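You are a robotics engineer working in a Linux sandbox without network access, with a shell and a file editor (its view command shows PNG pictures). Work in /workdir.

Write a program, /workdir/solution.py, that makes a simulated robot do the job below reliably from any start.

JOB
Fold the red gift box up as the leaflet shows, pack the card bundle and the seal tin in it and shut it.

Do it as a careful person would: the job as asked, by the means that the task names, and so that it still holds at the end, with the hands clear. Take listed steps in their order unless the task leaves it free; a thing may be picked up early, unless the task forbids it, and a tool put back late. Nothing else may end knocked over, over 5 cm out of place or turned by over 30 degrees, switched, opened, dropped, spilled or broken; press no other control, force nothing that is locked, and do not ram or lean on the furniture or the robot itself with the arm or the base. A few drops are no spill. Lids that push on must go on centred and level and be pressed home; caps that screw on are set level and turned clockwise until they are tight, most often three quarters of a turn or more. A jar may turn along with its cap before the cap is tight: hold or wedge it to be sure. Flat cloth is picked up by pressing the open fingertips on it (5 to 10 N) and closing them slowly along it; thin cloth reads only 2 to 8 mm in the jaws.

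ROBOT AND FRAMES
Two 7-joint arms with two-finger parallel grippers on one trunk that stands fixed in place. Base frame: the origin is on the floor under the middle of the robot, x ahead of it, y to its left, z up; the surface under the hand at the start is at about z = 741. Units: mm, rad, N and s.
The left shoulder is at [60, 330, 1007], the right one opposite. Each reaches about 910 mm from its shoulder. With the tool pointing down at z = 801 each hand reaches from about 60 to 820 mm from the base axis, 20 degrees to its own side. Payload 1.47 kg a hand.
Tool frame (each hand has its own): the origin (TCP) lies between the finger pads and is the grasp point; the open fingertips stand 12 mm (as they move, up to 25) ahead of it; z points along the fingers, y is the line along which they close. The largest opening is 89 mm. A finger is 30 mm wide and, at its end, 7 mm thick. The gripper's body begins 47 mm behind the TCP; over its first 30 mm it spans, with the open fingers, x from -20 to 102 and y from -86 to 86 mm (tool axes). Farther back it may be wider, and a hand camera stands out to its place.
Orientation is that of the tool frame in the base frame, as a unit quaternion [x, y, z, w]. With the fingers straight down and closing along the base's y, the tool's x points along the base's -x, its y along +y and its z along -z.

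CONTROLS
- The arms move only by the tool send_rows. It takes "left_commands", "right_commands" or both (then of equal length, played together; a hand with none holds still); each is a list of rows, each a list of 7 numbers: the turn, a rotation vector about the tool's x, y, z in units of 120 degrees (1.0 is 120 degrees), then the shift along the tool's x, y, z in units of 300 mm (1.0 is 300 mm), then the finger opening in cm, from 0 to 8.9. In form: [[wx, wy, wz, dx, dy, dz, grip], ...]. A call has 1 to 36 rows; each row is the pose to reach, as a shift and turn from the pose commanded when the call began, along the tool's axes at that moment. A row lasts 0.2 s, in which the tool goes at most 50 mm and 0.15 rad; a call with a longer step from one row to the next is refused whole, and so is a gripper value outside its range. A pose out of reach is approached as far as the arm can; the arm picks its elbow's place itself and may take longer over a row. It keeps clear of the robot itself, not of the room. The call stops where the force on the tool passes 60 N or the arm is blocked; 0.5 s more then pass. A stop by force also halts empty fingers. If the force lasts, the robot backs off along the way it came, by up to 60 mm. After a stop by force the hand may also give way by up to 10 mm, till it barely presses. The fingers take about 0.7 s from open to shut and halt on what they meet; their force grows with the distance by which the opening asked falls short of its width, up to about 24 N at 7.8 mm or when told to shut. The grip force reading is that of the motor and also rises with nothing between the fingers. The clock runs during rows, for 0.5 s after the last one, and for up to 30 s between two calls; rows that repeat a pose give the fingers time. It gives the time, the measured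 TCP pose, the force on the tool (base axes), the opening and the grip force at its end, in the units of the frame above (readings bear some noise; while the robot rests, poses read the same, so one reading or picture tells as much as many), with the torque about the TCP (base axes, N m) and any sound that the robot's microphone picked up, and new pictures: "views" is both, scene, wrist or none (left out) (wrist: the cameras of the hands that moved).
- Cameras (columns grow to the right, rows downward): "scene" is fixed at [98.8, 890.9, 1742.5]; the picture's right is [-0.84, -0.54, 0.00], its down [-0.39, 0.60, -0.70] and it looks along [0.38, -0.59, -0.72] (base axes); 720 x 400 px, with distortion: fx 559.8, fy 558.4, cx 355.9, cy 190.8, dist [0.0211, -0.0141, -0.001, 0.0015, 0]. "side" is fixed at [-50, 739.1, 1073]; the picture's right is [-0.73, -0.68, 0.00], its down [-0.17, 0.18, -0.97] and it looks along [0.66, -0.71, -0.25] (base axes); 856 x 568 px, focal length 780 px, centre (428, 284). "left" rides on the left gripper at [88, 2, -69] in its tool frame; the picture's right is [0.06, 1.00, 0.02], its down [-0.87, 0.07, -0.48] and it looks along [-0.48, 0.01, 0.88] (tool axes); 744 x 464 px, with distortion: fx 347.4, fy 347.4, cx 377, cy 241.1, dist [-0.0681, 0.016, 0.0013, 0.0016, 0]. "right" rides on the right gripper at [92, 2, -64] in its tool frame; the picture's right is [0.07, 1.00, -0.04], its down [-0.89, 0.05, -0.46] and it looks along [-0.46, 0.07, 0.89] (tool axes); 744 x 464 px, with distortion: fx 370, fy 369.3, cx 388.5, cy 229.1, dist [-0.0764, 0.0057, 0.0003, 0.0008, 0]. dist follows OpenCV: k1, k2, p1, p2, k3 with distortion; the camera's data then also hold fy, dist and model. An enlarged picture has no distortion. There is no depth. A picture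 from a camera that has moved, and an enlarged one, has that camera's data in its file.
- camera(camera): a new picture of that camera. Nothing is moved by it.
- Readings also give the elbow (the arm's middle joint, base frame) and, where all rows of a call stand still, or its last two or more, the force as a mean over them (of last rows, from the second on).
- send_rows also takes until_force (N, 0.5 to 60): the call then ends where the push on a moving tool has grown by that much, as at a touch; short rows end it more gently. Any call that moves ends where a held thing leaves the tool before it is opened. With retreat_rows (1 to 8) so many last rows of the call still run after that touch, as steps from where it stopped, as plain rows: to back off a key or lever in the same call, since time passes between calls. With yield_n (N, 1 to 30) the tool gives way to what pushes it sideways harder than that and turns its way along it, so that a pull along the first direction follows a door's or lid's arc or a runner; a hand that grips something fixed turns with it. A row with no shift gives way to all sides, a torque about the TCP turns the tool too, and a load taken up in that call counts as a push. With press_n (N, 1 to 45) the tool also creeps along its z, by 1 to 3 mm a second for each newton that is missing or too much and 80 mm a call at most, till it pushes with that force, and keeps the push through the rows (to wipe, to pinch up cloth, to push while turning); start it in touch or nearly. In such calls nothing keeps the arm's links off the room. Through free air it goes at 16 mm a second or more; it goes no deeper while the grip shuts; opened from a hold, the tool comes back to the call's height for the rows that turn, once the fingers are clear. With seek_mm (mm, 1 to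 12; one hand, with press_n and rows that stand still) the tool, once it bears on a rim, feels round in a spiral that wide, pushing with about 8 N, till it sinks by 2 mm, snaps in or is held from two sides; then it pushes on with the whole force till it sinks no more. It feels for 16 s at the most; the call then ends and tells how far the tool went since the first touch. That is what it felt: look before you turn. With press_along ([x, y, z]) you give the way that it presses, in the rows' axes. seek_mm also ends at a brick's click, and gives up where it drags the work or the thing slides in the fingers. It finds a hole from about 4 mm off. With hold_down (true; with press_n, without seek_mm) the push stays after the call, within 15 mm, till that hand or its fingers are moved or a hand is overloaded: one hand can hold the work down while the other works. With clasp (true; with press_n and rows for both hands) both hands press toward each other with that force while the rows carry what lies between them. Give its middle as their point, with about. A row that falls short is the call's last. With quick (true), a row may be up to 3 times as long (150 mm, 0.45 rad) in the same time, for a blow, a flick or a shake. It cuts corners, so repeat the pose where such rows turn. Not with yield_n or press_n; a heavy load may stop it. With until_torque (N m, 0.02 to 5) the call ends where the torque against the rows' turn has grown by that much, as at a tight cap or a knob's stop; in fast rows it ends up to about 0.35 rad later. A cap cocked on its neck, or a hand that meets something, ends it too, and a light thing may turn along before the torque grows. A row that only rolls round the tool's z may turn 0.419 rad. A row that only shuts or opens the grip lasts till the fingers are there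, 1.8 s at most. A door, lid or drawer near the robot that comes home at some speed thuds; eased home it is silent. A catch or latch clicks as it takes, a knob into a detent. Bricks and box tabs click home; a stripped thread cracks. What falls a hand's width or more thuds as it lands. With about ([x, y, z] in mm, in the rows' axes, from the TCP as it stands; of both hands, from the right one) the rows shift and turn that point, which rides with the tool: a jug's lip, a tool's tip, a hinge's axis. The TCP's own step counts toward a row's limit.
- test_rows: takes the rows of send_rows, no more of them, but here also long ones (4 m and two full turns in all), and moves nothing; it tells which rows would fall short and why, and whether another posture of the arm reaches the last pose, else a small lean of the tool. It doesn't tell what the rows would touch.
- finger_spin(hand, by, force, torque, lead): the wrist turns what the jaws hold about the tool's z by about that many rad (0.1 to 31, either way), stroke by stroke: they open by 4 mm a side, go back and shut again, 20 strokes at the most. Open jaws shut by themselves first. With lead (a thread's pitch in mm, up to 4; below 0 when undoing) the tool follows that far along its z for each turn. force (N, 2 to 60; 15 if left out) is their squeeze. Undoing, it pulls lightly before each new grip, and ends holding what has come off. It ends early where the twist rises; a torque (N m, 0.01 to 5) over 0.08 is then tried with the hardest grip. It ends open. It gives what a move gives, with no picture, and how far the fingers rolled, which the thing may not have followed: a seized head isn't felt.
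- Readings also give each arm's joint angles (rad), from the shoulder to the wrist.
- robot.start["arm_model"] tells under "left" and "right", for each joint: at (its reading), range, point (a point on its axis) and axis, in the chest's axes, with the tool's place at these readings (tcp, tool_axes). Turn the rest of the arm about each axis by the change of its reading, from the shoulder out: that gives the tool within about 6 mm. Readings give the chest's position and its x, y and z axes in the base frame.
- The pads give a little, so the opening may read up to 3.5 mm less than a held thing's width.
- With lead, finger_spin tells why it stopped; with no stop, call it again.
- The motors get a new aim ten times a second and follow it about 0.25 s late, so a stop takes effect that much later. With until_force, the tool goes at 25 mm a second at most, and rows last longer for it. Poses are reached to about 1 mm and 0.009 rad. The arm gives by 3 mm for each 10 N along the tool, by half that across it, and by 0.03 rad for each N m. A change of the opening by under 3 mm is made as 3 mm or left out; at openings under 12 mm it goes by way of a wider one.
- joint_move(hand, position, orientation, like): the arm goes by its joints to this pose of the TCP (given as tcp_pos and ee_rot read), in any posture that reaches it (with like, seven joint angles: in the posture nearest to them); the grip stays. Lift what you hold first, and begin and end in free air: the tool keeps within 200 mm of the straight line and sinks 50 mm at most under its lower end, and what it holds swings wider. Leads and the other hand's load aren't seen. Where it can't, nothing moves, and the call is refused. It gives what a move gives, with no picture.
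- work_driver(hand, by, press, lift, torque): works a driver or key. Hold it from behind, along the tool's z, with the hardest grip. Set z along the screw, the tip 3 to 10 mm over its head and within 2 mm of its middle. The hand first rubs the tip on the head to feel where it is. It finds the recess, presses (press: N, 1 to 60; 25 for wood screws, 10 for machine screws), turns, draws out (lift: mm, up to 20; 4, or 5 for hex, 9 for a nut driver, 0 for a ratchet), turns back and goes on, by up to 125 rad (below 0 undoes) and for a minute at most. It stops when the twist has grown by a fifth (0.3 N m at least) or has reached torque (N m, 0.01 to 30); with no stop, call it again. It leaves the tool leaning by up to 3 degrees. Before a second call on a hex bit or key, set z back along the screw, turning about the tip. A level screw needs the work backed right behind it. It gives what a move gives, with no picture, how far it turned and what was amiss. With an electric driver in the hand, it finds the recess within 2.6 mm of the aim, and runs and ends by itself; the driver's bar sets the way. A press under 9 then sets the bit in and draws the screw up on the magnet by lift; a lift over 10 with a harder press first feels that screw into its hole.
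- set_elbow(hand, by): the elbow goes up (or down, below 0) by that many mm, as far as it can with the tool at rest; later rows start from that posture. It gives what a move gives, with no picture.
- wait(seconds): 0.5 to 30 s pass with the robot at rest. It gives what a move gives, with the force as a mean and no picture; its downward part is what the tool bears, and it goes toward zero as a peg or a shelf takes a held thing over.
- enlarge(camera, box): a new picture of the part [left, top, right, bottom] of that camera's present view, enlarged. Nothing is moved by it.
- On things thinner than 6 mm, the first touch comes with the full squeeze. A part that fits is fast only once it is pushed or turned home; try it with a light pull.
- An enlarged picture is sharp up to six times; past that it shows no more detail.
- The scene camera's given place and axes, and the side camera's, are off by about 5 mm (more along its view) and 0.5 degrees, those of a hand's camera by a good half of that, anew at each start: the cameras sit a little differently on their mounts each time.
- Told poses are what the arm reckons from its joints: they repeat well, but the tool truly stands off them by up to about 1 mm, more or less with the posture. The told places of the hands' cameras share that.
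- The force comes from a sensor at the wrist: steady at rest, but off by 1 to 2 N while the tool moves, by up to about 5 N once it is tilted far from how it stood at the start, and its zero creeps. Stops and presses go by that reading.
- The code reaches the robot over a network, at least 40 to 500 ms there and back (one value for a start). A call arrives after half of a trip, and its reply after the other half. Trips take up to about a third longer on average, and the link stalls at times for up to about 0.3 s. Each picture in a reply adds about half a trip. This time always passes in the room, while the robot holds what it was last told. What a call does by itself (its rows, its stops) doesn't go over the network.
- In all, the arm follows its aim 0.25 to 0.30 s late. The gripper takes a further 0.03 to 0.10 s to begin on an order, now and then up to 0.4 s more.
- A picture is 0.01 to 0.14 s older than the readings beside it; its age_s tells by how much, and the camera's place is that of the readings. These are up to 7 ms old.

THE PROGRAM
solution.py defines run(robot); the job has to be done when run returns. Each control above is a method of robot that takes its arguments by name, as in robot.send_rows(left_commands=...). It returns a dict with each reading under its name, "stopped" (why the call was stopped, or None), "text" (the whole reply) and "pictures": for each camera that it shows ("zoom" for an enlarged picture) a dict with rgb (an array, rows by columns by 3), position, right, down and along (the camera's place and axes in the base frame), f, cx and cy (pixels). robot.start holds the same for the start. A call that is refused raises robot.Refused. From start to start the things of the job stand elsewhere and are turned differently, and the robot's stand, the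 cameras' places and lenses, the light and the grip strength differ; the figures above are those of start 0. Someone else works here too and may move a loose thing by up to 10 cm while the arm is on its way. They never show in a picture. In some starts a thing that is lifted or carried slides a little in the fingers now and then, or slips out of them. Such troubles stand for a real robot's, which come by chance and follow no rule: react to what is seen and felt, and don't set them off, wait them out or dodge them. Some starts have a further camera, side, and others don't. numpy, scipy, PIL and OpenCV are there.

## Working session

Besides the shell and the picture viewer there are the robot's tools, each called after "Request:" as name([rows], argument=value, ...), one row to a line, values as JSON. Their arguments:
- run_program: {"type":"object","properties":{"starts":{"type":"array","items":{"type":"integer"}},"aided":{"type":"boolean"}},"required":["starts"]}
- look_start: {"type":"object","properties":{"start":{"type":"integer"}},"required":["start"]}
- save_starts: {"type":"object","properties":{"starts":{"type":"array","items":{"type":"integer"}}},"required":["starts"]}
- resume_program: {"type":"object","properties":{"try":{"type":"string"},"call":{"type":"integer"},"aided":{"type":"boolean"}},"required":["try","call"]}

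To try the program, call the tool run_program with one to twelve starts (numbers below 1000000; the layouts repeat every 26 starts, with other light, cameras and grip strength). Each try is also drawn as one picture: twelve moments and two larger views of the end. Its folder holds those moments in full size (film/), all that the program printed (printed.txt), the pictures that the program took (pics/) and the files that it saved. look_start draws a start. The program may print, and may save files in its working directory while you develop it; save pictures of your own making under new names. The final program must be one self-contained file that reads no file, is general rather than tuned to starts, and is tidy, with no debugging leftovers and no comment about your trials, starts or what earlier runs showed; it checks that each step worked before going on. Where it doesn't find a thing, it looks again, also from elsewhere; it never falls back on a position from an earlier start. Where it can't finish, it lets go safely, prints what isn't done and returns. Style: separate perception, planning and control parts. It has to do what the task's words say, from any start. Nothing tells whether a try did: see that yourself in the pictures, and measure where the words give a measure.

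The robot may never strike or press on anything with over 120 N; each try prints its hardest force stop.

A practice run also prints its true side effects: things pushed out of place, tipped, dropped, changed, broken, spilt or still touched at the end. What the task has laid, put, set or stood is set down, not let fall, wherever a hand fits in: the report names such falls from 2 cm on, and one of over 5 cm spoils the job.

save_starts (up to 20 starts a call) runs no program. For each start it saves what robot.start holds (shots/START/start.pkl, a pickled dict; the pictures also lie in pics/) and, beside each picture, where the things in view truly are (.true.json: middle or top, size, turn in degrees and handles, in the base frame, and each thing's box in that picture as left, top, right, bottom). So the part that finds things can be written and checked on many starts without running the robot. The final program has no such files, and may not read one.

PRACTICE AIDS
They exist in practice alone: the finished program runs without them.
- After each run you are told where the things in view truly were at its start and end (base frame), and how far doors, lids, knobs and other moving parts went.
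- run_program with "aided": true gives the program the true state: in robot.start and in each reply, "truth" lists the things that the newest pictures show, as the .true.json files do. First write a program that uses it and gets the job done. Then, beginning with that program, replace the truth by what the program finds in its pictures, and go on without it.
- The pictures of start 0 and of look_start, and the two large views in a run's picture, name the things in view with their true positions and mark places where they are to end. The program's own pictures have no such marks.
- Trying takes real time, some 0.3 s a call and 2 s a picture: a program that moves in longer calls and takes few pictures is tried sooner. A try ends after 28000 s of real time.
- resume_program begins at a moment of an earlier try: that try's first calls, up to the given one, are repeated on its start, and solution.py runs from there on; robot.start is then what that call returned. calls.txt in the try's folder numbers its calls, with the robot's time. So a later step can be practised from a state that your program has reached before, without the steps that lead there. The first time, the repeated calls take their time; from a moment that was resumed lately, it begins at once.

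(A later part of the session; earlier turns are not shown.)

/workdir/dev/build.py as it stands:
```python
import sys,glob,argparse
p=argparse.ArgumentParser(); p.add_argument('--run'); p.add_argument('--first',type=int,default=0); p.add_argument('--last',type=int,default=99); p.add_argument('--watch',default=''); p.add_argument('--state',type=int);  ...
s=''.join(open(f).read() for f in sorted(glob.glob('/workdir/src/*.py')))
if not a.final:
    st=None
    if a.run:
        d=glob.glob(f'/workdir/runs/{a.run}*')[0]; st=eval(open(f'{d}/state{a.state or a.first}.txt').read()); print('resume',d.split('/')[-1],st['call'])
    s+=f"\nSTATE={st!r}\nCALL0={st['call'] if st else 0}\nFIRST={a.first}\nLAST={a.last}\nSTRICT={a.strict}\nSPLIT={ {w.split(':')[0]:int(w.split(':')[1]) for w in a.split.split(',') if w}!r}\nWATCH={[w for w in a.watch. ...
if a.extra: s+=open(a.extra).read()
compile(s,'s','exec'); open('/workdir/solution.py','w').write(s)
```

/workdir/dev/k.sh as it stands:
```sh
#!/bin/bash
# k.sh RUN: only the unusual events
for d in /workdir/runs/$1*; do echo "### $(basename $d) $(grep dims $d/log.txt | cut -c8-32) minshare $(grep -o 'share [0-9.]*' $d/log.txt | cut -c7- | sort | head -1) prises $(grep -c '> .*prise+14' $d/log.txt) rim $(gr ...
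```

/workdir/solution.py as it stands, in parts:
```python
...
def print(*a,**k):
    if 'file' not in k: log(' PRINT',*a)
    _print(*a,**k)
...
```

Request:
run_program(starts=[163,145,160,168])

```text
start 163: the program ran to its end; ended at 718 s after 283 calls; force stops 0; side effects: none; picture: runs/073_start163/film.png
truly, at the start (base frame, mm): red gift box middle [516.0, -67.0, 747.0], turned -110.0 degrees; card bundle middle [530.0, 267.0, 755.0], turned -38.0 degrees; red gift box inside top [518.0, -68.0, 749.0], turned -110.0 degrees; seal tin middle [475.0, -246.0, 755.0], turned -116.0 degrees; red gift box right front ear middle [392.0, -137.0, 747.0], turned to -0.0 degrees (shut 90.0, open 0.0); red gift box left front ear middle [467.0, 67.0, 747.0], turned to -0.0 degrees (shut 90.0, open 0.0); red gift box right side middle [478.0, -169.0, 747.0], turned to -0.0 degrees (shut 90.0, open 0.0); red gift box inner wall middle [378.0, -16.0, 747.0], turned to -0.0 degrees (shut 90.0, open 0.0); red gift box wall top middle [404.0, -26.0, 747.0], turned to -0.0 degrees (shut 90.0, open 0.0); red gift box front wall middle [431.0, -36.0, 747.0], turned to -0.0 degrees (shut 90.0, open 0.0); red gift box right back ear middle [563.0, -200.0, 747.0], turned to 0.0 degrees (shut 90.0, open 0.0); red gift box left side middle [553.0, 35.0, 747.0], turned to -0.0 degrees (shut 90.0, open 0.0); red gift box back wall middle [601.0, -98.0, 747.0], turned to -0.0 degrees (shut 90.0, open 0.0); red gift box right lid wing middle [650.0, -220.0, 747.0], turned to 0.0 degrees (shut 90.0, open 0.0); red gift box left back ear middle [638.0, 4.0, 747.0], turned to 0.0 degrees (shut 90.0, open 0.0); red gift box lid middle [681.0, -128.0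, 747.0], turned to -0.0 degrees (shut 90.0, open 0.0)
truly, at the end (base frame, mm): red gift box middle [433.0, -1.0, 747.0], turned -91.0 degrees; red gift box right back ear middle [494.0, -57.0, 773.0], turned to 90.9 degrees (shut 90.0, open 0.0); red gift box left back ear middle [496.0, 54.0, 773.0], turned to 89.6 degrees (shut 90.0, open 0.0); red gift box back wall middle [499.0, -2.0, 773.0], turned to 89.4 degrees (shut 90.0, open 0.0); red gift box lid middle [438.0, -1.0, 796.0], turned to 91.6 degrees (shut 90.0, open 0.0); red gift box right lid wing middle [435.0, -80.0, 778.0], turned to 90.7 degrees (shut 90.0, open 0.0); red gift box left lid wing middle [437.0, 78.0, 778.0], turned to 91.3 degrees (shut 90.0, open 0.0); red gift box right side middle [432.0, -85.0, 773.0], turned to 89.4 degrees (shut 90.0, open 0.0); red gift box left side middle [434.0, 83.0, 773.0], turned to 89.3 degrees (shut 90.0, open 0.0); red gift box wall top middle [371.0, 0.0, 798.0], turned to 85.8 degrees (shut 90.0, open 0.0); red gift box lid flap middle [378.0, -1.0, 775.0], turned to 88.5 degrees (shut 90.0, open 0.0); red gift box inner wall middle [375.0, 0.0, 773.0], turned to 93.4 degrees (shut 90.0, open 0.0); red gift box front wall middle [367.0, 0.0, 773.0], turned to 89.4 degrees (shut 90.0, open 0.0); stamp cleaner bottle middle [711.0, 351.0, 858.0], turned -76.0 degrees; leaflet middle [912.0, -162.0, 879.0], turned -98.0 degrees
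truly, parts that move: red gift box right front ear turns from 90 (shut) to 0 (open) degrees: -0 at the start, -27.1 to 152 on the way, 89.6 at the end; red gift box left front ear turns from 90 (shut) to 0 (open) degrees: -0 at the start, -26.7 to 154.8 on the way, 89.6 at the end; red gift box right side turns from 90 (shut) to 0 (open) degrees: -0 at the start, -0 to 145.8 on the way, 89.4 at the end; red gift box inner wall turns from 90 (shut) to 0 (open) degrees: -0 at the start, -0.1 to 114.9 on the way, 93.4 at the end; red gift box wall top turns from 90 (shut) to 0 (open) degrees: -0 at the start, -0 to 90.4 on the way, 85.8 at the end; red gift box front wall turns from 90 (shut) to 0 (open) degrees: -0 at the start, -0 to 93.4 on the way, 89.4 at the end; red gift box right back ear turns from 90 (shut) to 0 (open) degrees: 0 at the start, -27 to 159 on the way, 90.9 at the end; red gift box left side turns from 90 (shut) to 0 (open) degrees: -0 at the start, -0 to 145.7 on the way, 89.3 at the end
END True shutting the lid

start 145: the program ran to its end; ended at 697 s after 321 calls; force stops 0; side effects: none; picture: runs/073_start145/film.png
truly, at the start (base frame, mm): red gift box middle [570.0, 34.0, 751.0], turned -80.0 degrees; card bundle middle [569.0, 225.0, 757.0], turned -53.0 degrees; red gift box inside top [572.0, 34.0, 752.0], turned -80.0 degrees; seal tin middle [624.0, -302.0, 757.0], turned -64.0 degrees; red gift box right front ear middle [496.0, -86.0, 751.0], turned to -0.0 degrees (shut 90.0, open 0.0); red gift box left front ear middle [459.0, 120.0, 751.0], turned to -0.0 degrees (shut 90.0, open 0.0); red gift box right side middle [588.0, -69.0, 751.0], turned to 0.0 degrees (shut 90.0, open 0.0); stamp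 cleaner bottle middle [686.0, -504.0, 862.0], turned -158.0 degrees; red gift box left side middle [552.0, 137.0, 751.0], turned to 0.0 degrees (shut 90.0, open 0.0); red gift box wall top middle [455.0, 13.0, 751.0], turned to -0.0 degrees (shut 90.0, open 0.0); red gift box front wall middle [480.0, 18.0, 751.0], turned to -0.0 degrees (shut 90.0, open 0.0); red gift box inner wall middle [429.0, 9.0, 751.0], turned to 0.0 degrees (shut 90.0, open 0.0); red gift box right back ear middle [677.0, -53.0, 751.0], turned to 0.0 degrees (shut 90.0, open 0.0); red gift box left back ear middle [641.0, 152.0, 751.0], turned to 0.0 degrees (shut 90.0, open 0.0); red gift box back wall middle [659.0, 50.0, 751.0], turned to -0.0 degrees (shut 90.0, open 0.0); red gift box right lid wing middle [763.0, -28.0, 751.0], turned to 0.0 degrees (shut 90.0, open 0.0)
truly, at the end (base frame, mm): red gift box middle [483.0, 0.0, 751.0], turned -90.0 degrees; card bundle middle [485.0, 35.0, 760.0], turned 1.0 degrees; red gift box inside top [485.0, 0.0, 752.0], turned -90.0 degrees; red gift box left back ear middle [548.0, 56.0, 774.0], turned to 89.4 degrees (shut 90.0, open 0.0); red gift box right back ear middle [548.0, -56.0, 774.0], turned to 89.4 degrees (shut 90.0, open 0.0); red gift box back wall middle [552.0, 0.0, 774.0], turned to 87.9 degrees (shut 90.0, open 0.0); red gift box lid middle [490.0, 0.0, 796.0], turned to 92.8 degrees (shut 90.0, open 0.0); red gift box left lid wing middle [487.0, 77.0, 779.0], turned to 88.7 degrees (shut 90.0, open 0.0); red gift box right lid wing middle [487.0, -78.0, 779.0], turned to 88.1 degrees (shut 90.0, open 0.0); red gift box left side middle [483.0, 82.0, 774.0], turned to 89.2 degrees (shut 90.0, open 0.0); red gift box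 right side middle [483.0, -82.0, 774.0], turned to 89.2 degrees (shut 90.0, open 0.0); red gift box wall top middle [418.0, 0.0, 797.0], turned to 85.5 degrees (shut 90.0, open 0.0); red gift box left front ear middle [418.0, 53.0, 774.0], turned to 89.6 degrees (shut 90.0, open 0.0); red gift box lid flap middle [426.0, 0.0, 777.0], turned to 86.9 degrees (shut 90.0, open 0.0); red gift box inner wall middle [422.0, 0.0, 775.0], turned to 93.6 degrees (shut 90.0, open 0.0); red gift box front wall middle [415.0, 0.0, 774.0], turned to 89.4 degrees (shut 90.0, open 0.0)
truly, parts that move: red gift box right front ear turns from 90 (shut) to 0 (open) degrees: -0 at the start, -18.6 to 154.5 on the way, 89.6 at the end; red gift box left front ear turns from 90 (shut) to 0 (open) degrees: -0 at the start, -21.7 to 155.9 on the way, 89.6 at the end; red gift box right side turns from 90 (shut) to 0 (open) degrees: 0 at the start, 0 to 142.6 on the way, 89.2 at the end; red gift box left side turns from 90 (shut) to 0 (open) degrees: 0 at the start, 0 to 143.7 on the way, 89.2 at the end; red gift box wall top turns from 90 (shut) to 0 (open) degrees: -0 at the start, -0 to 90.8 on the way, 85.5 at the end; red gift box front wall turns from 90 (shut) to 0 (open) degrees: -0 at the start, -0 to 93 on the way, 89.4 at the end; red gift box inner wall turns from 90 (shut) to 0 (open) degrees: 0 at the start, -0.1 to 111.4 on the way, 93.6 at the end; red gift box right back ear turns from 90 (shut) to 0 (open) degrees: 0 at the start, -18.6 to 158.4 on the way, 89.4 at the end
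The lid flap: the edge is not where it is seen
Packing the card bundle: the card bundle slipped from the fingers
END True shutting the lid

start 160: the program ran to its end; ended at 669 s after 283 calls; force stops 0; side effects: none; picture: runs/073_start160/film.png
truly, at the start (base frame, mm): red gift box middle [460.0, -79.0, 738.0], turned -94.0 degrees; card bundle middle [427.0, 248.0, 745.0], turned -49.0 degrees; red gift box inside top [462.0, -79.0, 740.0], turned -94.0 degrees; seal tin middle [384.0, -285.0, 745.0], turned -55.0 degrees; red gift box right front ear middle [358.0, -185.0, 738.0], turned to -0.0 degrees (shut 90.0, open 0.0); red gift box left front ear middle [373.0, 39.0, 738.0], turned to -0.0 degrees (shut 90.0, open 0.0); red gift box right side middle [453.0, -192.0, 738.0], turned to -0.0 degrees (shut 90.0, open 0.0); red gift box left side middle [467.0, 33.0, 738.0], turned to -0.0 degrees (shut 90.0, open 0.0); red gift box right back ear middle [542.0, -197.0, 738.0], turned to 0.0 degrees (shut 90.0, open 0.0); red gift box front wall middle [370.0, -73.0, 738.0], turned to -0.0 degrees (shut 90.0, open 0.0); red gift box wall top middle [342.0, -72.0, 738.0], turned to -0.0 degrees (shut 90.0, open 0.0); red gift box inner wall middle [316.0, -70.0, 738.0], turned to 0.0 degrees (shut 90.0, open 0.0); red gift box left back ear middle [557.0, 27.0, 738.0], turned to 0.0 degrees (shut 90.0, open 0.0); red gift box back wall middle [550.0, -85.0, 738.0], turned to -0.0 degrees (shut 90.0, open 0.0); red gift box right lid wing middle [631.0, -192.0, 738.0], turned to 0.0 degrees (shut 90.0, open 0.0); red gift box left lid wing middle [645.0, 10.0, 738.0], turned to 0.0 degrees (shut 90.0, open 0.0)
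truly, at the end (base frame, mm): red gift box middle [433.0, 2.0, 738.0], turned -90.0 degrees; red gift box left back ear middle [497.0, 64.0, 762.0], turned to 89.4 degrees (shut 90.0, open 0.0); red gift box right back ear middle [496.0, -59.0, 762.0], turned to 89.4 degrees (shut 90.0, open 0.0); red gift box back wall middle [501.0, 2.0, 762.0], turned to 87.4 degrees (shut 90.0, open 0.0); red gift box lid middle [440.0, 2.0, 785.0], turned to 93.2 degrees (shut 90.0, open 0.0); red gift box right lid wing middle [438.0, -82.0, 768.0], turned to 89.6 degrees (shut 90.0, open 0.0); red gift box left lid wing middle [438.0, 86.0, 768.0], turned to 89.9 degrees (shut 90.0, open 0.0); red gift box right side middle [433.0, -86.0, 762.0], turned to 89.7 degrees (shut 90.0, open 0.0); red gift box left side middle [433.0, 91.0, 762.0], turned to 89.6 degrees (shut 90.0, open 0.0); red gift box wall top middle [370.0, 2.0, 786.0], turned to 84.8 degrees (shut 90.0, open 0.0); red gift box left front ear middle [370.0, 59.0, 762.0], turned to 89.6 degrees (shut 90.0, open 0.0); red gift box lid flap middle [378.0, 2.0, 765.0], turned to 86.4 degrees (shut 90.0, open 0.0); red gift box inner wall middle [374.0, 2.0, 763.0], turned to 94.3 degrees (shut 90.0, open 0.0); red gift box front wall middle [367.0, 2.0, 762.0], turned to 89.4 degrees (shut 90.0, open 0.0); leaflet middle [890.0, -17.0, 869.0], turned -95.0 degrees; stamp cleaner bottle middle [864.0, 370.0, 849.0], turned -84.0 degrees
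truly, parts that move: red gift box right front ear turns from 90 (shut) to 0 (open) degrees: -0 at the start, -27.9 to 152.5 on the way, 89.6 at the end; red gift box left front ear turns from 90 (shut) to 0 (open) degrees: -0 at the start, -27.6 to 154 on the way, 89.6 at the end; red gift box right side turns from 90 (shut) to 0 (open) degrees: -0 at the start, -0 to 146.3 on the way, 89.7 at the end; red gift box left side turns from 90 (shut) to 0 (open) degrees: -0 at the start, -0 to 145.9 on the way, 89.6 at the end; red gift box right back ear turns from 90 (shut) to 0 (open) degrees: 0 at the start, -27.9 to 157.8 on the way, 89.4 at the end; red gift box front wall turns from 90 (shut) to 0 (open) degrees: -0 at the start, -0 to 91.7 on the way, 89.4 at the end; red gift box wall top turns from 90 (shut) to 0 (open) degrees: -0 at the start, -0 to 97.5 on the way, 84.8 at the end; red gift box inner wall turns from 90 (shut) to 0 (open) degrees: 0 at the start, -0.2 to 107.9 on the way, 94.3 at the end
END True shutting the lid

start 168: the program ran to its end; ended at 707 s after 300 calls; force stops 1, the hardest at 60 N; side effects: none; picture: runs/073_start168/film.png
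truly, at the start (base frame, mm): red gift box middle [495.0, -60.0, 740.0], turned -73.0 degrees; card bundle middle [505.0, 219.0, 747.0], turned 116.0 degrees; red gift box inside top [496.0, -59.0, 742.0], turned -73.0 degrees; seal tin middle [523.0, -220.0, 747.0], turned -116.0 degrees; red gift box left side middle [467.0, 33.0, 740.0], turned to -0.0 degrees (shut 90.0, open 0.0); red gift box left back ear middle [547.0, 57.0, 740.0], turned to 0.0 degrees (shut 90.0, open 0.0); red gift box left front ear middle [385.0, 8.0, 740.0], turned to -0.0 degrees (shut 90.0, open 0.0); red gift box left lid wing middle [629.0, 71.0, 740.0], turned to 0.0 degrees (shut 90.0, open 0.0); red gift box back wall middle [576.0, -36.0, 740.0], turned to -0.0 degrees (shut 90.0, open 0.0); red gift box front wall middle [414.0, -84.0, 740.0], turned to -0.0 degrees (shut 90.0, open 0.0); red gift box wall top middle [389.0, -91.0, 740.0], turned to 0.0 degrees (shut 90.0, open 0.0); red gift box inner wall middle [365.0, -99.0, 740.0], turned to 0.0 degrees (shut 90.0, open 0.0); red gift box right front ear middle [441.0, -177.0, 740.0], turned to -0.0 degrees (shut 90.0, open 0.0); red gift box lid middle [652.0, -13.0, 740.0], turned to -0.0 degrees (shut 90.0, open 0.0); red gift box right side middle [523.0, -153.0, 740.0], turned to -0.0 degrees (shut 90.0, open 0.0); red gift box right back ear middle [603.0, -128.0, 740.0], turned to 0.0 degrees (shut 90.0, open 0.0)
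truly, at the end (base frame, mm): red gift box middle [430.0, 0.0, 740.0], turned -90.0 degrees; card bundle middle [434.0, 28.0, 750.0], turned 180.0 degrees; red gift box inside top [432.0, 0.0, 742.0], turned -90.0 degrees; seal tin middle [435.0, -35.0, 750.0], turned 169.0 degrees; red gift box right back ear middle [489.0, -50.0, 763.0], turned to 89.3 degrees (shut 90.0, open 0.0); red gift box left back ear middle [489.0, 50.0, 763.0], turned to 89.3 degrees (shut 90.0, open 0.0); red gift box back wall middle [493.0, 0.0, 763.0], turned to 87.2 degrees (shut 90.0, open 0.0); red gift box lid middle [437.0, 0.0, 784.0], turned to 93.7 degrees (shut 90.0, open 0.0); red gift box right lid wing middle [435.0, -71.0, 768.0], turned to 87.9 degrees (shut 90.0, open 0.0); red gift box left lid wing middle [435.0, 70.0, 768.0], turned to 88.2 degrees (shut 90.0, open 0.0); red gift box right side middle [430.0, -75.0, 763.0], turned to 89.3 degrees (shut 90.0, open 0.0); red gift box left side middle [430.0, 75.0, 763.0], turned to 89.3 degrees (shut 90.0, open 0.0); red gift box wall top middle [371.0, 0.0, 785.0], turned to 85.2 degrees (shut 90.0, open 0.0); red gift box right front ear middle [371.0, -48.0, 763.0], turned to 89.5 degrees (shut 90.0, open 0.0); red gift box left front ear middle [371.0, 48.0, 763.0], turned to 89.5 degrees (shut 90.0, open 0.0); red gift box lid flap middle [379.0, 0.0, 765.0], turned to 85.9 degrees (shut 90.0, open 0.0)
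truly, parts that move: red gift box left side turns from 90 (shut) to 0 (open) degrees: -0 at the start, -0 to 144.1 on the way, 89.3 at the end; red gift box left back ear turns from 90 (shut) to 0 (open) degrees: 0 at the start, -22.8 to 158.6 on the way, 89.3 at the end; red gift box left front ear turns from 90 (shut) to 0 (open) degrees: -0 at the start, -22.8 to 154.7 on the way, 89.5 at the end; red gift box left lid wing turns from 90 (shut) to 0 (open) degrees: 0 at the start, 0 to 152.8 on the way, 88.2 at the end; red gift box back wall turns from 90 (shut) to 0 (open) degrees: -0 at the start, -0.4 to 90.7 on the way, 87.2 at the end; red gift box front wall turns from 90 (shut) to 0 (open) degrees: -0 at the start, -0 to 92.6 on the way, 89.4 at the end; red gift box wall top turns from 90 (shut) to 0 (open) degrees: 0 at the start, 0 to 91.7 on the way, 85.2 at the end; red gift box inner wall turns from 90 (shut) to 0 (open) degrees: 0 at the start, 0 to 118.7 on the way, 93.9 at the end
The front wall: a move was stopped in row 5 (right hand): the force on the tool passed its limit at 60 N (the readings are from after the stop); the commanded pose is now the measured one
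END True shutting the lid
```

```bash
cd /workdir && dev/k.sh 073; grep -n -B14 -A8 "passed its limit" runs/073_start168/log.txt | cut -c1-260 | head -70
```

```text
### 073_start145 [162.8 135.   45.6 749.8] minshare 0.84 prises 7 rim 2
[1 bring 562 0] [11 bring 401 0] 13:  PRINT The lid flap: the edge is not where it is seen
13:  RETRY the lid flap
15:  PRINT Packing the card bundle: the card bundle slipped from the fingers
15:  RETRY packing the card bundle
17: END True shutting the lid t 695.4 real 971
### 073_start160 [177.3 132.7  48.1 736.1] minshare 0.81 prises 6 rim 1
[1 bring 458 0] [11 bring 389 0] 17: END True shutting the lid t 666.4 real 925
### 073_start163 [166.2 130.1  49.9 745.7] minshare 0.81 prises 6 rim 1
:   ! 19 left : row 9 (row 9: the arm is stretched; short by 39.0 mm and 0.052 rad)
:   ! 20 left : row 1 (row 1: the arm is stretched; short by 38.0 mm and 0.052 rad)
[1 bring 505 0] [11 bring 390 0] 17: END True shutting the lid t 714.1 real 973
### 073_start168 [149.5 124.6  44.4 738.9] minshare 0.80 prises 8 rim 2
[1 bring 486 0] 5:   ! 90 stopped in row 5 (right hand): the force on the tool passed its limit at 60 N (the readings are from after the stop); the c
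5:  PRINT The front wall: a move was stopped in row 5 (right hand): the force on the tool passed its limit at 60 N (the readings are 
5:  RETRY the front wall
[11 bring 409 0] 17: END True shutting the lid t 704.1 real 976
61-== 4 the right front ear call 73 t 162.4 real 224
62-  . 74 hold+3 l[ 7.9 32.8 77.4] F[-0.1  0.1  0.4] w0
63-  . 76 hold+5 l[ 7.8 32.3 15.2] F[-0.1  0.1 -0.2] w0
64-  > 77 hold+6 l[ 7.3 33.3  5.9] F[ 0.7  0.4 12.1] w0
65-  > 78 fold_ear+2 r[-33.8 -44.6   9.7] F[-0.1  0.6  0. ] w0
66-  > 80 fold_ear+2 r[-94.6 -58.9  74.8] F[-0.4  0.   0. ] w0
67-  . 81 survey+4 l[149.2  74.3 225.2] F[ 0.1 -0.2 -0.3] w0 r[150.3 -74.9 224.6] F[-0.4 -0.2 -0.2] w0
68- S 83 share 0.91 box[485.4  -3.2  -1. ] rfe(89)
69-== 5 the front wall call 83 t 184.6 real 255
70-  . 84 hold+3 l[-22.   14.9  77.5] F[-0.2  0.   0.5] w0
71-  . 86 hold+5 l[-22.1  14.8  15.4] F[ 0.1  0.2 -0.1] w0
72-  > 87 hold+6 l[-21.8  14.7   5.6] F[ 1.3 -0.7 34.3] w0
73-  . 88 prise+11 r[-146.6  -92.8   30.4] F[0.3 0.  0.5] w0
74-  . 89 prise+13 r[-144.1  -93.8    3.6] F[ 0.   0.  -0.2] w0
75:  ! 90 stopped in row 5 (right hand): the force on the tool passed its limit at 60 N (the readings are from after the stop); the commanded pose is now the me
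76-  > 90 prise+14 r[-146.3  -91.1    0.5] F[-0.5  0.7  1. ] w0
77-  # 92 box[485.4  -3.2  -1. ]
78: PRINT The front wall: a move was stopped in row 5 (right hand): the force on the tool passed its limit at 60 N (the readings are from after the stop); the commanded pose is now the measured one
79-  . 93 survey+4 l[150.4  73.8 224. ] F[ 0.1 -0.3  0. ] w0 r[151.3 -74.1 223.1] F[0.  0.3 0.4] w0
80- S 95 share 0.91 box[485.5  -3.1  -1. ]
81- RETRY the front wall
82-  # 96 box[485.5  -3.1  -1. ]
83-  . 97 hold+3 l[-23.   14.   76.5] F[-0.1  0.2  0.1] w0
84-  . 99 hold+5 l[-21.6  16.1  15. ] F[ 0.  -0.1  0.2] w0
85-  > 100 hold+6 l[-22.8  14.8   5.6] F[ 0.2 -1.7 34.1] w0
86-  . 101 prise+11 r[-146.   -94.    31.3] F[-0.1 -0.1 -0.2] w0
```

```bash
cd /workdir && for s in 163 145 160 168; do echo "## $s"; grep -E "bring_lid_over|push\+" runs/073_start$s/log.txt | cut -c1-230; done
```

```text
## 163
  . 263 bring_lid_over+10 r[-68.9  -1.2  62.3] F[-0.2  0.3 -0.1] w76 l[220.1  -0.6 113.4] F[-0.2  0.2  0.6] w0
  > 264 bring_lid_over+11 r[-69.8   0.   48.9] F[-0.3 -0.3 10.9] w77
  > 265 push+1 l[  3.9  -0.2 117.3] F[ 1.7 -0.1  0.2] w0
  > 267 bring_lid_over+13 r[-81.2  -0.2  30.8] F[-0.1 -0.   0. ] w76
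  > 268 push+1 l[20.7  0.1 75. ] F[ 1.6 -0.1  0.8] w76
## 145
  . 302 bring_lid_over+10 r[-71.3  -0.   57.8] F[ 0.1  0.1 -0.2] w76 l[250.9   0.   80.7] F[-0.2  0.   0.2] w0
  > 303 bring_lid_over+11 r[-73.   -0.3  43.8] F[-1.4  0.   8.5] w77
  > 304 push+1 l[  2.9   0.1 115.8] F[ 1.6 -0.2  0.2] w0
  > 306 bring_lid_over+13 r[-83.7   0.   26.9] F[-1.2  0.3 -0.8] w76
  > 307 push+1 l[20.3 -0.2 69.6] F[0.3 0.5 1. ] w80
## 160
  . 264 bring_lid_over+10 r[-70.8  -0.2  60. ] F[-0.1  0.   0. ] w76 l[247.8   0.1  81.4] F[ 0.   0.2 -0.4] w0
  > 265 bring_lid_over+11 r[-73.6  -1.4  43.3] F[-1.6 -0.2  4.6] w77
  > 266 push+1 l[  3.7   0.2 118.7] F[1.2 0.3 0.7] w0
  > 267 bring_lid_over+13 r[-81.9  -0.4  29.4] F[ 0.  -0.1  0. ] w76
  > 268 push+1 l[20.6 -0.  73.5] F[0.3 0.2 1.2] w79
## 168
  . 282 bring_lid_over+10 r[-65.8  -0.6  57.1] F[-0.2  0.   0. ] w76 l[207.8  -0.7 108.7] F[0.  0.2 0.1] w0
  > 283 bring_lid_over+11 r[-69.2  -1.   41.7] F[-1.5 -0.6  7.5] w77
  > 284 push+1 l[  5.    0.4 107.8] F[ 1.1 -0.7  0.8] w0
  > 285 bring_lid_over+13 r[-77.8   0.4  26.4] F[-0.1  0.1  0.2] w76
  > 286 push+1 l[19.3  1.2 66.5] F[0.2 0.  1.1] w70
```

```bash
cd /workdir && grep -H -A1 "passed its limit" runs/*/log.txt | grep -v PRINT | sed 's/(the readings are.*//; s/the force on the tool passed its limit//' | cut -c1-170 | grep -v '^--' | head -70
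```

```text
runs/012_start0/log.txt:rel | l [26.  67.6 63.7] F[-6.   1.9  1.6] w15.2 | r [ 30.9 -54.7   6. ] F[ 5.8 -1.3 -0.9] w58.8 stops so far: 1, the hardest at 78 N stopped in r
runs/012_start0/log.txt-## 7 ear t 168.5 box [526.0, -10.0, 743.0] -132.0 0 bw=0 fw=86 iw=-0 lbe=-7 lfe=88 ls=72 l=0 rbe=-10 rfe=88 rlw=0 rs=69 wt=4
runs/042_start12/log.txt:  ! 101 stopped in row 6 (right hand):  at 66 N 
runs/042_start12/log.txt-  > 101 roll_front+19 l[-70.7  57.5  29.9] F[ 1.6  0.6 -2.8] w43
runs/042_start12/log.txt: FAILURE a move was stopped in row 6 (right hand):  at 66 N 
runs/042_start12/log.txt- EXC RuntimeError('failure')
runs/045_start1/log.txt:  ! 80 stopped in row 19 (left hand):  at 74 N 
runs/045_start1/log.txt-  > 80 prise+13 l[-141.9  101.     0. ] F[-0.2 -0.7  0.1] w0
runs/045_start1/log.txt-  ! 83 stops so far: 1, the hardest at 74 N
runs/045_start6/log.txt:  ! 190 stopped in row 6 (left hand):  at 60 N 
runs/045_start6/log.txt-  > 190 hold+5 l[148.9  42.3   6.4] F[-0.1  1.2  1.9] w0
runs/045_start6/log.txt-  ! 193 stops so far: 1, the hardest at 60 N
runs/047_start4/log.txt:  ! 24 stopped in row 11 (right hand):  at 60 N 
runs/047_start4/log.txt-  > 24 slide_blank+13 l[-155.4  116.2    1.6] F[-0.9  2.3  4.1] w0 r[-151.4  -64.1    0.3] F[ 0.1 -0.1  0.3] w0
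runs/047_start4/log.txt-  . 25 survey+4 l[149.6  73.1 224. ] F[ 0.1 -0.1 -0.3] w0 r[149.6 -75.1 224.3] F[-0.3  0.1  0. ] w0
runs/056_start82/log.txt:  ! 27 stopped in row 7 (right hand):  at 60 N 
runs/056_start82/log.txt-  > 27 slide_blank+15 l[-152.3   94.4    0. ] F[ 0.4  1.8 -0.1] w0 r[-152.  -87.    0.] F[-1.3 -1.8  1. ] w0
runs/056_start82/log.txt-  . 28 survey+4 l[150.   73.5 224.4] F[0.2 0.4 0.3] w0 r[149.7 -75.1 224.5] F[-0.4  0.3  0.2] w0
runs/058_start112/log.txt:  ! 209 stopped in row 7 (left hand):  at 65 N 
runs/058_start112/log.txt-  > 209 raise_back+13 l[-51.   -6.4  44.2] F[ 0.7 -0.5  0.8] w10
runs/058_start112/log.txt-  > 212 let_go+7 l[-59.9   1.3  61.5] F[ 0.3  0.2 -0.2] w9
runs/064_start137/log.txt:stopped in row 23 (left hand):  at 70 N 
runs/064_start137/log.txt-  # 264 box[440  -4   0] err[9. 1. 1.] fw=89 wt=90 iw=90 bw=77 l=55 lf=57 ls=92 llw=90 lfe=90 lbe=90 rs=92 rlw=90 rbe=91
runs/073_start168/log.txt:  ! 90 stopped in row 5 (right hand):  at 60 N 
runs/073_start168/log.txt-  > 90 prise+14 r[-146.3  -91.1    0.5] F[-0.5  0.7  1. ] w0
runs/073_start168/log.txt-  . 93 survey+4 l[150.4  73.8 224. ] F[ 0.1 -0.3  0. ] w0 r[151.3 -74.1 223.1] F[0.  0.3 0.4] w0
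```

```bash
cd /workdir && grep -h "prise+14" runs/073*/log.txt runs/060*/log.txt | cut -c1-100 | head -60; sed -n 86,92p runs/073_start168/calls.txt | cut -c1-300
```

```text
  > 37 prise+14 l[ -0.2 141.    0.3] F[-1.7 13.8  3.9] w0
  > 52 prise+14 r[  -0.4 -142.1   -0.7] F[ -0.5 -14.5   2.2] w0
  > 87 prise+14 r[-153.1  -91.1   -0.7] F[ 0.1 -8.4  0.8] w0
  > 179 prise+14 l[190.2 128.1   0.2] F[-0.9 13.4  3.2] w0
  > 194 prise+14 r[ 191.4 -130.2   -0.5] F[  0.4 -14.9   1.7] w0
  > 213 prise+14 r[292.8 -39.3  -0.4] F[16.5  0.1  1.9] w0
  > 217 prise+14 r[286.  -36.3  -0.6] F[ 3.3 -2.2  7.4] w0
  > 35 prise+14 l[  0.5 150.3   0.4] F[-0.9 13.9  4.5] w0
  > 50 prise+14 r[   0.1 -151.3    0.3] F[ -1.9 -13.7   4.9] w0
  > 85 prise+14 l[-156.7   97.     0.3] F[-0.9  9.6  4.2] w0
  > 174 prise+14 l[190.4 138.9   0.3] F[-0.1 13.8  3.7] w0
  > 189 prise+14 r[ 190.8 -139.3    0.3] F[  0.4 -14.8   3.1] w0
  > 205 prise+14 r[291.4 -37.9   0. ] F[11.9 -1.   4.3] w0
  > 38 prise+14 l[  0.  148.1   0.2] F[ 0.  14.   2.1] w0
  > 53 prise+14 r[  -0.3 -147.6    0.1] F[ -1.  -14.1   3. ] w0
  > 88 prise+14 r[-159.4  -92.3    0.6] F[-1.1 -9.   0.3] w0
  > 173 prise+14 l[189.7 134.3   0.1] F[-0.9 14.   2.7] w0
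  > 188 prise+14 r[ 189.8 -135.3    0.1] F[  0.4 -13.7   2.2] w0
  > 204 prise+14 l[292.5  38.4   0. ] F[13.9 -0.2  3.5] w0
  > 36 prise+14 l[ -0.6 132.9  -0.3] F[ 0.  12.   0.9] w0
  > 40 prise+14 l[  0.5 132.3  -0.6] F[-1.1 14.3  2.5] w0
  > 55 prise+14 r[  -0.2 -133.8    0.1] F[ -0.8 -14.    3.4] w0
  > 90 prise+14 r[-146.3  -91.1    0.5] F[-0.5  0.7  1. ] w0
  > 103 prise+14 r[-146.   -84.6   -0.2] F[ -2.9 -11.4   5.4] w0
  > 192 prise+14 l[178.  121.7  -0.3] F[-2.4 15.4  3.8] w0
  > 207 prise+14 r[ 178.1 -121.2    0.3] F[ -0.8 -14.8   3.3] w0
  > 223 prise+14 l[273.2  38.1  -0.3] F[14.2 -0.2  2.8] w0
86 190.1 s send_rows
87 193.7 s send_rows
88 196.8 s send_rows
89 198.2 s send_rows
90 199.8 s send_rows
91 200.0 s camera
92 200.3 s enlargegrep: runs/060*/log.txt: No such file or directory
```

```bash
cd /workdir && cp -r src src_073 && python dev/build.py --final && awk 'length>120' solution.py | wc -l && wc -l solution.py && (python -m pyflakes solution.py 2>&1 | head) ; python - <<'E'
import re
s=open('/workdir/solution.py').read()
names=set(re.findall(r'def (\w+)',s))|set(re.findall(r'^([A-Z_]{2,}) =',s,re.M))
print('used once:',[n for n in names if len(re.findall(r'\b'+n+r'\b',s))<2])
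print(re.findall(r'open\(|pickle|truth|imwrite|\.save\(',s))
E
cat src/a_common.py
```

```text
0
1479 solution.py
python3.13: No module named pyflakes
used once: ['run']
[]
"""Folds a roll-end gift box from its flat blank, packs a card bundle and a tin, and shuts it.

Parts: geometry, the carton's model, perception, planning, control, and the job's steps.
Lengths are in mm, forces in N and angles in degrees. The carton's frame has its origin on the
table under the middle of the bottom panel, x toward the lid, y to the left and z up.
"""
import re
from collections import namedtuple
from functools import partial
from itertools import product

import cv2
import numpy as np
from scipy.optimize import least_squares
from scipy.spatial.transform import Rotation

# ---------------------------------------------------------------------------- geometry

X, Y, Z = np.eye(3)
HANDS = ('left', 'right')
SIGN = {'left': 1, 'right': -1}
OTHER = {'left': 'right', 'right': 'left'}
DOWN = np.diag([-1.0, 1.0, -1.0])
PAD_HALF_WIDTH = 15.3
PAD_THICKNESS = 5.8
ROUGH_TABLE_HEIGHT = 741.0


class Failure(Exception):
    """A step did not have its effect."""


def turn(axis, degrees):
    return cv2.Rodrigues(np.asarray(axis, float) * np.radians(degrees))[0]


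def cos_sin(degrees):
    return np.cos(np.radians(degrees)), np.sin(np.radians(degrees))


def wrap(degrees, period=360):
    return (degrees + period / 2) % period - period / 2


def tip_length(opening):
    """How far the fingertips stand ahead of the TCP; the jaws swing on 55 mm links."""
    return np.sqrt(55 ** 2 - (opening / 2 - 9.04) ** 2) - 29.74


def hand_blocks(opening):
    """Blocks that hold the hand, as (low, high) corners in the tool frame; its camera is last."""
    half, blocks = opening / 2, []
    for k in (1, -1):
        blocks += [((-18, k * (half - 3), 2), (18, k * (half + 15), -50)),
                   ((-20, k * (half - 6), -46), (20, k * (half + 48), -80))]
    blocks += [((-42, -55, -70), (42, 55, -330)), ((-60, -26, -80), (108, 26, -148))]
    return np.sort(blocks, 1) + Z * tip_length(opening)


# ---------------------------------------------------------------------------- the carton

CARD = 3.0
RIM = 6.9


class Carton(dict):
    """Pose, sizes and crease angles (under the panels' names) of the carton."""

    __getattr__ = dict.__getitem__

    @classmethod
    def blank(cls, x, y, z, yaw):
        carton = cls(x=x, y=y, z=z, yaw=yaw, W=165.0, D=130.0, H=47.0)
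        carton.update({name: 0.0 for name in carton.pattern()})
        return carton

    def but(self, changes):
        return Carton(self, **changes)

    def moved(self, shift):
        return self.but(dict(zip('xyz', self.origin + shift)))

    @property
    def origin(self):
        return np.array([self.x, self.y, self.z])

    @property
    def axes(self):
        return turn(Z, self.yaw)

    @property
    def lid_length(self):
        return self.D - 3 * CARD

    @property
    def flap(self):
        """Height of the lid's wings and of its tuck flap."""
        return self.H - 8.3

    def to_base(self, points):
        return self.origin + np.asarray(points, float) @ self.axes.T

    def from_base(self, points):
        return (np.asarray(points, float) - self.origin) @ self.axes

    def pattern(self):
        """For each panel: its parent, a point on its crease, its way out and its flat outline."""
        w, d, h = self.W / 2, self.D / 2, self.H
        rim, hem = -d - h - RIM, -d - 2 * h - RIM + 2.3
        lid, tuck = d + h, d + h + self.lid_length
        post = d - CARD

        def both(*half):
            return [*half, *[(x, -y) for x, y in half[::-1]]]

        panels = {
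            'bottom': (None, (0, 0), X, both((-d, w), (d, w))),
            'front wall': ('bottom', (-d, 0), -X, both((-d - h, w + 1.5), (-d, w + 1.5))),
            'wall top': ('front wall', (-d - h, 0), -X, both((rim, w - 2.6), (-d - h, w - 2.6))),
            'inner wall': ('wall top', (rim, 0), -X, both(
                (hem, .35 * w), (hem - CARD, .36 * w), (hem - CARD, .75 * w), (hem, .76 * w),
                (hem, w - 5.4), (rim, w - 2.6))),
            'back wall': ('bottom', (d, 0), X, both((d, w), (lid, w))),
            'lid': ('back wall', (lid, 0), X, both((lid, w - 4.5), (tuck, w - 4.5))),
            'lid flap': ('lid', (tuck, 0), X, both((tuck, w - 9.2), (tuck + self.flap, w - 20.5))),
        }
        for hand, k in SIGN.items():
            side, top, out = f'{hand} side', w + h, w - 4.5
            outlines = {
                side: ('bottom', (0, w), Y * k, [(-post, w), (-post, top), (post, top), (post, w)]),
                f'{hand} lid wing': ('lid', (0, out), Y * k, [
                    (lid + 5, out), (lid + 11, out + .33 * self.flap),
                    (lid + 21, out + .6 * self.flap), (lid + .27 * self.D, out + .82 * self.flap),
                    (lid + .39 * self.D, out + self.flap), (tuck - 24, out + self.flap),
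                    (tuck - 7, out)])}
            for end, e, length in (('front', -1, .364 * self.W), ('back', 1, h + 6.5)):
                outlines[f'{hand} {end} ear'] = (side, (e * post, 0), X * e, [
                    (e * post, w + 3), (e * post, top - 2), (e * (post + .65 * length), top - 2),
                    (e * (post + length), top - 12), (e * (post + length), w + 3)])
            for name, (parent, (x, y), way, outline) in outlines.items():
                panels[name] = (parent, (x, k * y), way, [(x, k * y) for x, y in outline])
        return panels

    def panels(self):
        """For each panel: its corners at mid-thickness and its normal, in the base frame."""
        frames, result = {None: (self.axes, self.origin + Z * CARD / 2)}, {}
        for name, (parent, crease, way, outline) in self.pattern().items():
            axes, shift = frames[parent]
            folded = axes @ turn((way[1], -way[0], 0), self[name]) if self[name] else axes
            frames[name] = folded, shift + (axes - folded)[:, :2] @ crease
            result[name] = np.array(outline) @ folded[:, :2].T + frames[name][1], folded[:, 2]
        return result

    def edge_points(self):
        """Points along all edges and creases, in the base frame."""
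        return np.vstack([np.linspace(corners, np.roll(corners, 1, 0), 16).reshape(-1, 3)
                          for corners, _ in self.panels().values()])
```

Request:
run_program(starts=[16,17,18,19,20,21,22,23,24,25])

```text
start 16: the program ran to its end; ended at 716 s after 284 calls; force stops 0; side effects: none; picture: runs/074_start16/film.png
truly, at the start (base frame, mm): red gift box middle [554.0, -48.0, 737.0], turned -124.0 degrees; card bundle middle [620.0, 242.0, 743.0], turned -165.0 degrees; red gift box inside top [555.0, -49.0, 738.0], turned -124.0 degrees; seal tin middle [477.0, -233.0, 744.0], turned -145.0 degrees; red gift box left front ear middle [535.0, 86.0, 737.0], turned to -0.0 degrees (shut 90.0, open 0.0); red gift box inner wall middle [431.0, 34.0, 737.0], turned to -0.0 degrees (shut 90.0, open 0.0); red gift box wall top middle [454.0, 18.0, 737.0], turned to -0.0 degrees (shut 90.0, open 0.0); red gift box front wall middle [477.0, 3.0, 737.0], turned to -0.0 degrees (shut 90.0, open 0.0); red gift box right side middle [498.0, -133.0, 737.0], turned to -0.0 degrees (shut 90.0, open 0.0); red gift box right front ear middle [422.0, -82.0, 737.0], turned to -0.0 degrees (shut 90.0, open 0.0); red gift box left side middle [610.0, 36.0, 737.0], turned to -0.0 degrees (shut 90.0, open 0.0); red gift box right back ear middle [574.0, -184.0, 737.0], turned to 0.0 degrees (shut 90.0, open 0.0); red gift box right lid wing middle [655.0, -225.0, 737.0], turned to 0.0 degrees (shut 90.0, open 0.0); red gift box back wall middle [630.0, -100.0, 737.0], turned to -0.0 degrees (shut 90.0, open 0.0); red gift box left back ear middle [686.0, -15.0, 737.0], turned to 0.0 degrees (shut 90.0, open 0.0); stamp cleaner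 bottle middle [683.0, 451.0, 848.0], turned -52.0 degrees
truly, at the end (base frame, mm): red gift box middle [461.0, -3.0, 737.0], turned -91.0 degrees; card bundle middle [463.0, 27.0, 746.0], turned 179.0 degrees; red gift box inside top [463.0, -3.0, 738.0], turned -91.0 degrees; seal tin middle [464.0, -38.0, 747.0], turned 144.0 degrees; red gift box left back ear middle [526.0, 44.0, 762.0], turned to 89.5 degrees (shut 90.0, open 0.0); red gift box right back ear middle [524.0, -53.0, 762.0], turned to 89.4 degrees (shut 90.0, open 0.0); red gift box back wall middle [529.0, -4.0, 762.0], turned to 87.5 degrees (shut 90.0, open 0.0); red gift box lid middle [468.0, -3.0, 787.0], turned to 92.7 degrees (shut 90.0, open 0.0); red gift box left lid wing middle [467.0, 69.0, 768.0], turned to 90.4 degrees (shut 90.0, open 0.0); red gift box right lid wing middle [464.0, -74.0, 768.0], turned to 90.8 degrees (shut 90.0, open 0.0); red gift box left side middle [463.0, 74.0, 762.0], turned to 90.2 degrees (shut 90.0, open 0.0); red gift box right side middle [460.0, -79.0, 762.0], turned to 89.4 degrees (shut 90.0, open 0.0); red gift box wall top middle [397.0, -1.0, 787.0], turned to 80.0 degrees (shut 90.0, open 0.0); red gift box lid flap middle [406.0, -2.0, 766.0], turned to 87.0 degrees (shut 90.0, open 0.0); red gift box left front ear middle [399.0, 47.0, 762.0], turned to 89.6 degrees (shut 90.0, open 0.0); red gift box right front ear middle [397.0, -50.0, 762.0], turned to 89.6 degrees (shut 90.0, open 0.0)
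truly, parts that move: red gift box left front ear turns from 90 (shut) to 0 (open) degrees: -0 at the start, -25.5 to 156.6 on the way, 89.6 at the end; red gift box inner wall turns from 90 (shut) to 0 (open) degrees: -0 at the start, -0.1 to 122 on the way, 99 at the end; red gift box wall top turns from 90 (shut) to 0 (open) degrees: -0 at the start, -0 to 90.8 on the way, 80 at the end; red gift box front wall turns from 90 (shut) to 0 (open) degrees: -0 at the start, -0 to 91.4 on the way, 89.5 at the end; red gift box right side turns from 90 (shut) to 0 (open) degrees: -0 at the start, -0 to 144.6 on the way, 89.4 at the end; red gift box right front ear turns from 90 (shut) to 0 (open) degrees: -0 at the start, -23.6 to 156 on the way, 89.6 at the end; red gift box left side turns from 90 (shut) to 0 (open) degrees: -0 at the start, -0 to 145.3 on the way, 90.2 at the end; red gift box right back ear turns from 90 (shut) to 0 (open) degrees: 0 at the start, -23.6 to 160.1 on the way, 89.4 at the end
The box is folded, packed and shut.

start 17: the program ran to its end; ended at 698 s after 287 calls; force stops 0; side effects: none; picture: runs/074_start17/film.png
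truly, at the start (base frame, mm): red gift box middle [469.0, 48.0, 751.0], turned -73.0 degrees; card bundle middle [458.0, 280.0, 757.0], turned 55.0 degrees; red gift box inside top [471.0, 48.0, 752.0], turned -73.0 degrees; seal tin middle [481.0, -204.0, 758.0], turned -100.0 degrees; red gift box right front ear middle [413.0, -75.0, 751.0], turned to -0.0 degrees (shut 90.0, open 0.0); red gift box right side middle [499.0, -49.0, 751.0], turned to -0.0 degrees (shut 90.0, open 0.0); red gift box left side middle [439.0, 144.0, 751.0], turned to -0.0 degrees (shut 90.0, open 0.0); red gift box left front ear middle [354.0, 117.0, 751.0], turned to -0.0 degrees (shut 90.0, open 0.0); red gift box left back ear middle [526.0, 170.0, 751.0], turned to 0.0 degrees (shut 90.0, open 0.0); red gift box front wall middle [381.0, 21.0, 751.0], turned to -0.0 degrees (shut 90.0, open 0.0); red gift box wall top middle [353.0, 12.0, 751.0], turned to -0.0 degrees (shut 90.0, open 0.0); red gift box inner wall middle [326.0, 3.0, 751.0], turned to -0.0 degrees (shut 90.0, open 0.0); red gift box right back ear middle [586.0, -22.0, 751.0], turned to 0.0 degrees (shut 90.0, open 0.0); red gift box back wall middle [556.0, 75.0, 751.0], turned to -0.0 degrees (shut 90.0, open 0.0); red gift box left lid wing middle [615.0, 186.0, 751.0], turned to 0.0 degrees (shut 90.0, open 0.0); red gift box lid middle [639.0, 100.0, 751.0], turned to -0.0 degrees (shut 90.0, open 0.0)
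truly, at the end (base frame, mm): red gift box middle [433.0, -1.0, 751.0], turned -90.0 degrees; card bundle middle [435.0, 25.0, 760.0], turned 0.0 degrees; red gift box inside top [434.0, -1.0, 752.0], turned -90.0 degrees; seal tin middle [436.0, -36.0, 761.0], turned -175.0 degrees; red gift box left back ear middle [495.0, 44.0, 777.0], turned to 89.7 degrees (shut 90.0, open 0.0); red gift box right back ear middle [495.0, -47.0, 776.0], turned to 90.1 degrees (shut 90.0, open 0.0); red gift box back wall middle [499.0, -2.0, 777.0], turned to 87.6 degrees (shut 90.0, open 0.0); red gift box lid middle [440.0, -1.0, 803.0], turned to 92.4 degrees (shut 90.0, open 0.0); red gift box left lid wing middle [437.0, 69.0, 783.0], turned to 90.0 degrees (shut 90.0, open 0.0); red gift box right lid wing middle [436.0, -71.0, 783.0], turned to 90.6 degrees (shut 90.0, open 0.0); red gift box left side middle [433.0, 73.0, 777.0], turned to 90.3 degrees (shut 90.0, open 0.0); red gift box right side middle [432.0, -75.0, 777.0], turned to 91.4 degrees (shut 90.0, open 0.0); red gift box wall top middle [370.0, -1.0, 803.0], turned to 89.3 degrees (shut 90.0, open 0.0); red gift box lid flap middle [378.0, -1.0, 781.0], turned to 87.3 degrees (shut 90.0, open 0.0); red gift box left front ear middle [370.0, 46.0, 777.0], turned to 89.6 degrees (shut 90.0, open 0.0); red gift box right front ear middle [370.0, -48.0, 776.0], turned to 89.6 degrees (shut 90.0, open 0.0)
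truly, parts that move: red gift box right front ear turns from 90 (shut) to 0 (open) degrees: -0 at the start, -27.2 to 159.3 on the way, 89.6 at the end; red gift box right side turns from 90 (shut) to 0 (open) degrees: -0 at the start, -0 to 145.9 on the way, 91.4 at the end; red gift box left side turns from 90 (shut) to 0 (open) degrees: -0 at the start, -0 to 145.7 on the way, 90.3 at the end; red gift box left front ear turns from 90 (shut) to 0 (open) degrees: -0 at the start, -26.6 to 161.2 on the way, 89.6 at the end; red gift box left back ear turns from 90 (shut) to 0 (open) degrees: 0 at the start, -26.7 to 160.4 on the way, 89.7 at the end; red gift box front wall turns from 90 (shut) to 0 (open) degrees: -0 at the start, -0 to 90.6 on the way, 89.5 at the end; red gift box wall top turns from 90 (shut) to 0 (open) degrees: -0 at the start, -0 to 98.2 on the way, 89.3 at the end; red gift box inner wall turns from 90 (shut) to 0 (open) degrees: -0 at the start, -0.1 to 108.5 on the way, 89.9 at the end
The box is folded, packed and shut.

start 18: the program ran to its end; ended at 650 s after 280 calls; force stops 0; side effects: none; picture: runs/074_start18/film.png
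truly, at the start (base frame, mm): red gift box middle [434.0, 69.0, 740.0], turned -69.0 degrees; card bundle middle [426.0, 335.0, 747.0], turned -71.0 degrees; red gift box inside top [436.0, 69.0, 741.0], turned -69.0 degrees; seal tin middle [501.0, -125.0, 747.0], turned -105.0 degrees; red gift box right side middle [475.0, -36.0, 740.0], turned to 0.0 degrees (shut 90.0, open 0.0); red gift box right front ear middle [383.0, -72.0, 740.0], turned to -0.0 degrees (shut 90.0, open 0.0); red gift box right back ear middle [562.0, -2.0, 740.0], turned to 0.0 degrees (shut 90.0, open 0.0); red gift box front wall middle [346.0, 34.0, 740.0], turned to -0.0 degrees (shut 90.0, open 0.0); red gift box wall top middle [321.0, 25.0, 740.0], turned to -0.0 degrees (shut 90.0, open 0.0); red gift box inner wall middle [296.0, 15.0, 740.0], turned to -0.0 degrees (shut 90.0, open 0.0); red gift box back wall middle [522.0, 103.0, 740.0], turned to -0.0 degrees (shut 90.0, open 0.0); red gift box right lid wing middle [645.0, 41.0, 740.0], turned to 0.0 degrees (shut 90.0, open 0.0); red gift box left lid wing middle [571.0, 231.0, 740.0], turned to 0.0 degrees (shut 90.0, open 0.0); red gift box left back ear middle [481.0, 207.0, 740.0], turned to 0.0 degrees (shut 90.0, open 0.0); red gift box left side middle [393.0, 174.0, 740.0], turned to 0.0 degrees (shut 90.0, open 0.0); red gift box lid middle [606.0, 135.0, 740.0], turned to -0.0 degrees (shut 90.0, open 0.0)
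truly, at the end (base frame, mm): red gift box middle [435.0, 42.0, 740.0], turned -90.0 degrees; card bundle middle [440.0, 85.0, 750.0], turned 0.0 degrees; red gift box inside top [437.0, 42.0, 741.0], turned -90.0 degrees; seal tin middle [439.0, 7.0, 750.0], turned -136.0 degrees; red gift box right back ear middle [502.0, -20.0, 763.0], turned to 89.4 degrees (shut 90.0, open 0.0); red gift box left back ear middle [503.0, 104.0, 763.0], turned to 89.4 degrees (shut 90.0, open 0.0); red gift box back wall middle [507.0, 42.0, 763.0], turned to 87.4 degrees (shut 90.0, open 0.0); red gift box lid middle [442.0, 42.0, 786.0], turned to 93.3 degrees (shut 90.0, open 0.0); red gift box right lid wing middle [439.0, -42.0, 769.0], turned to 90.5 degrees (shut 90.0, open 0.0); red gift box left lid wing middle [440.0, 127.0, 769.0], turned to 89.0 degrees (shut 90.0, open 0.0); red gift box right side middle [435.0, -46.0, 763.0], turned to 89.7 degrees (shut 90.0, open 0.0); red gift box left side middle [435.0, 131.0, 763.0], turned to 89.7 degrees (shut 90.0, open 0.0); red gift box wall top middle [367.0, 43.0, 787.0], turned to 88.7 degrees (shut 90.0, open 0.0); red gift box right front ear middle [367.0, -15.0, 763.0], turned to 89.6 degrees (shut 90.0, open 0.0); red gift box left front ear middle [368.0, 100.0, 763.0], turned to 89.6 degrees (shut 90.0, open 0.0); red gift box lid flap middle [376.0, 43.0, 766.0], turned to 86.4 degrees (shut 90.0, open 0.0)
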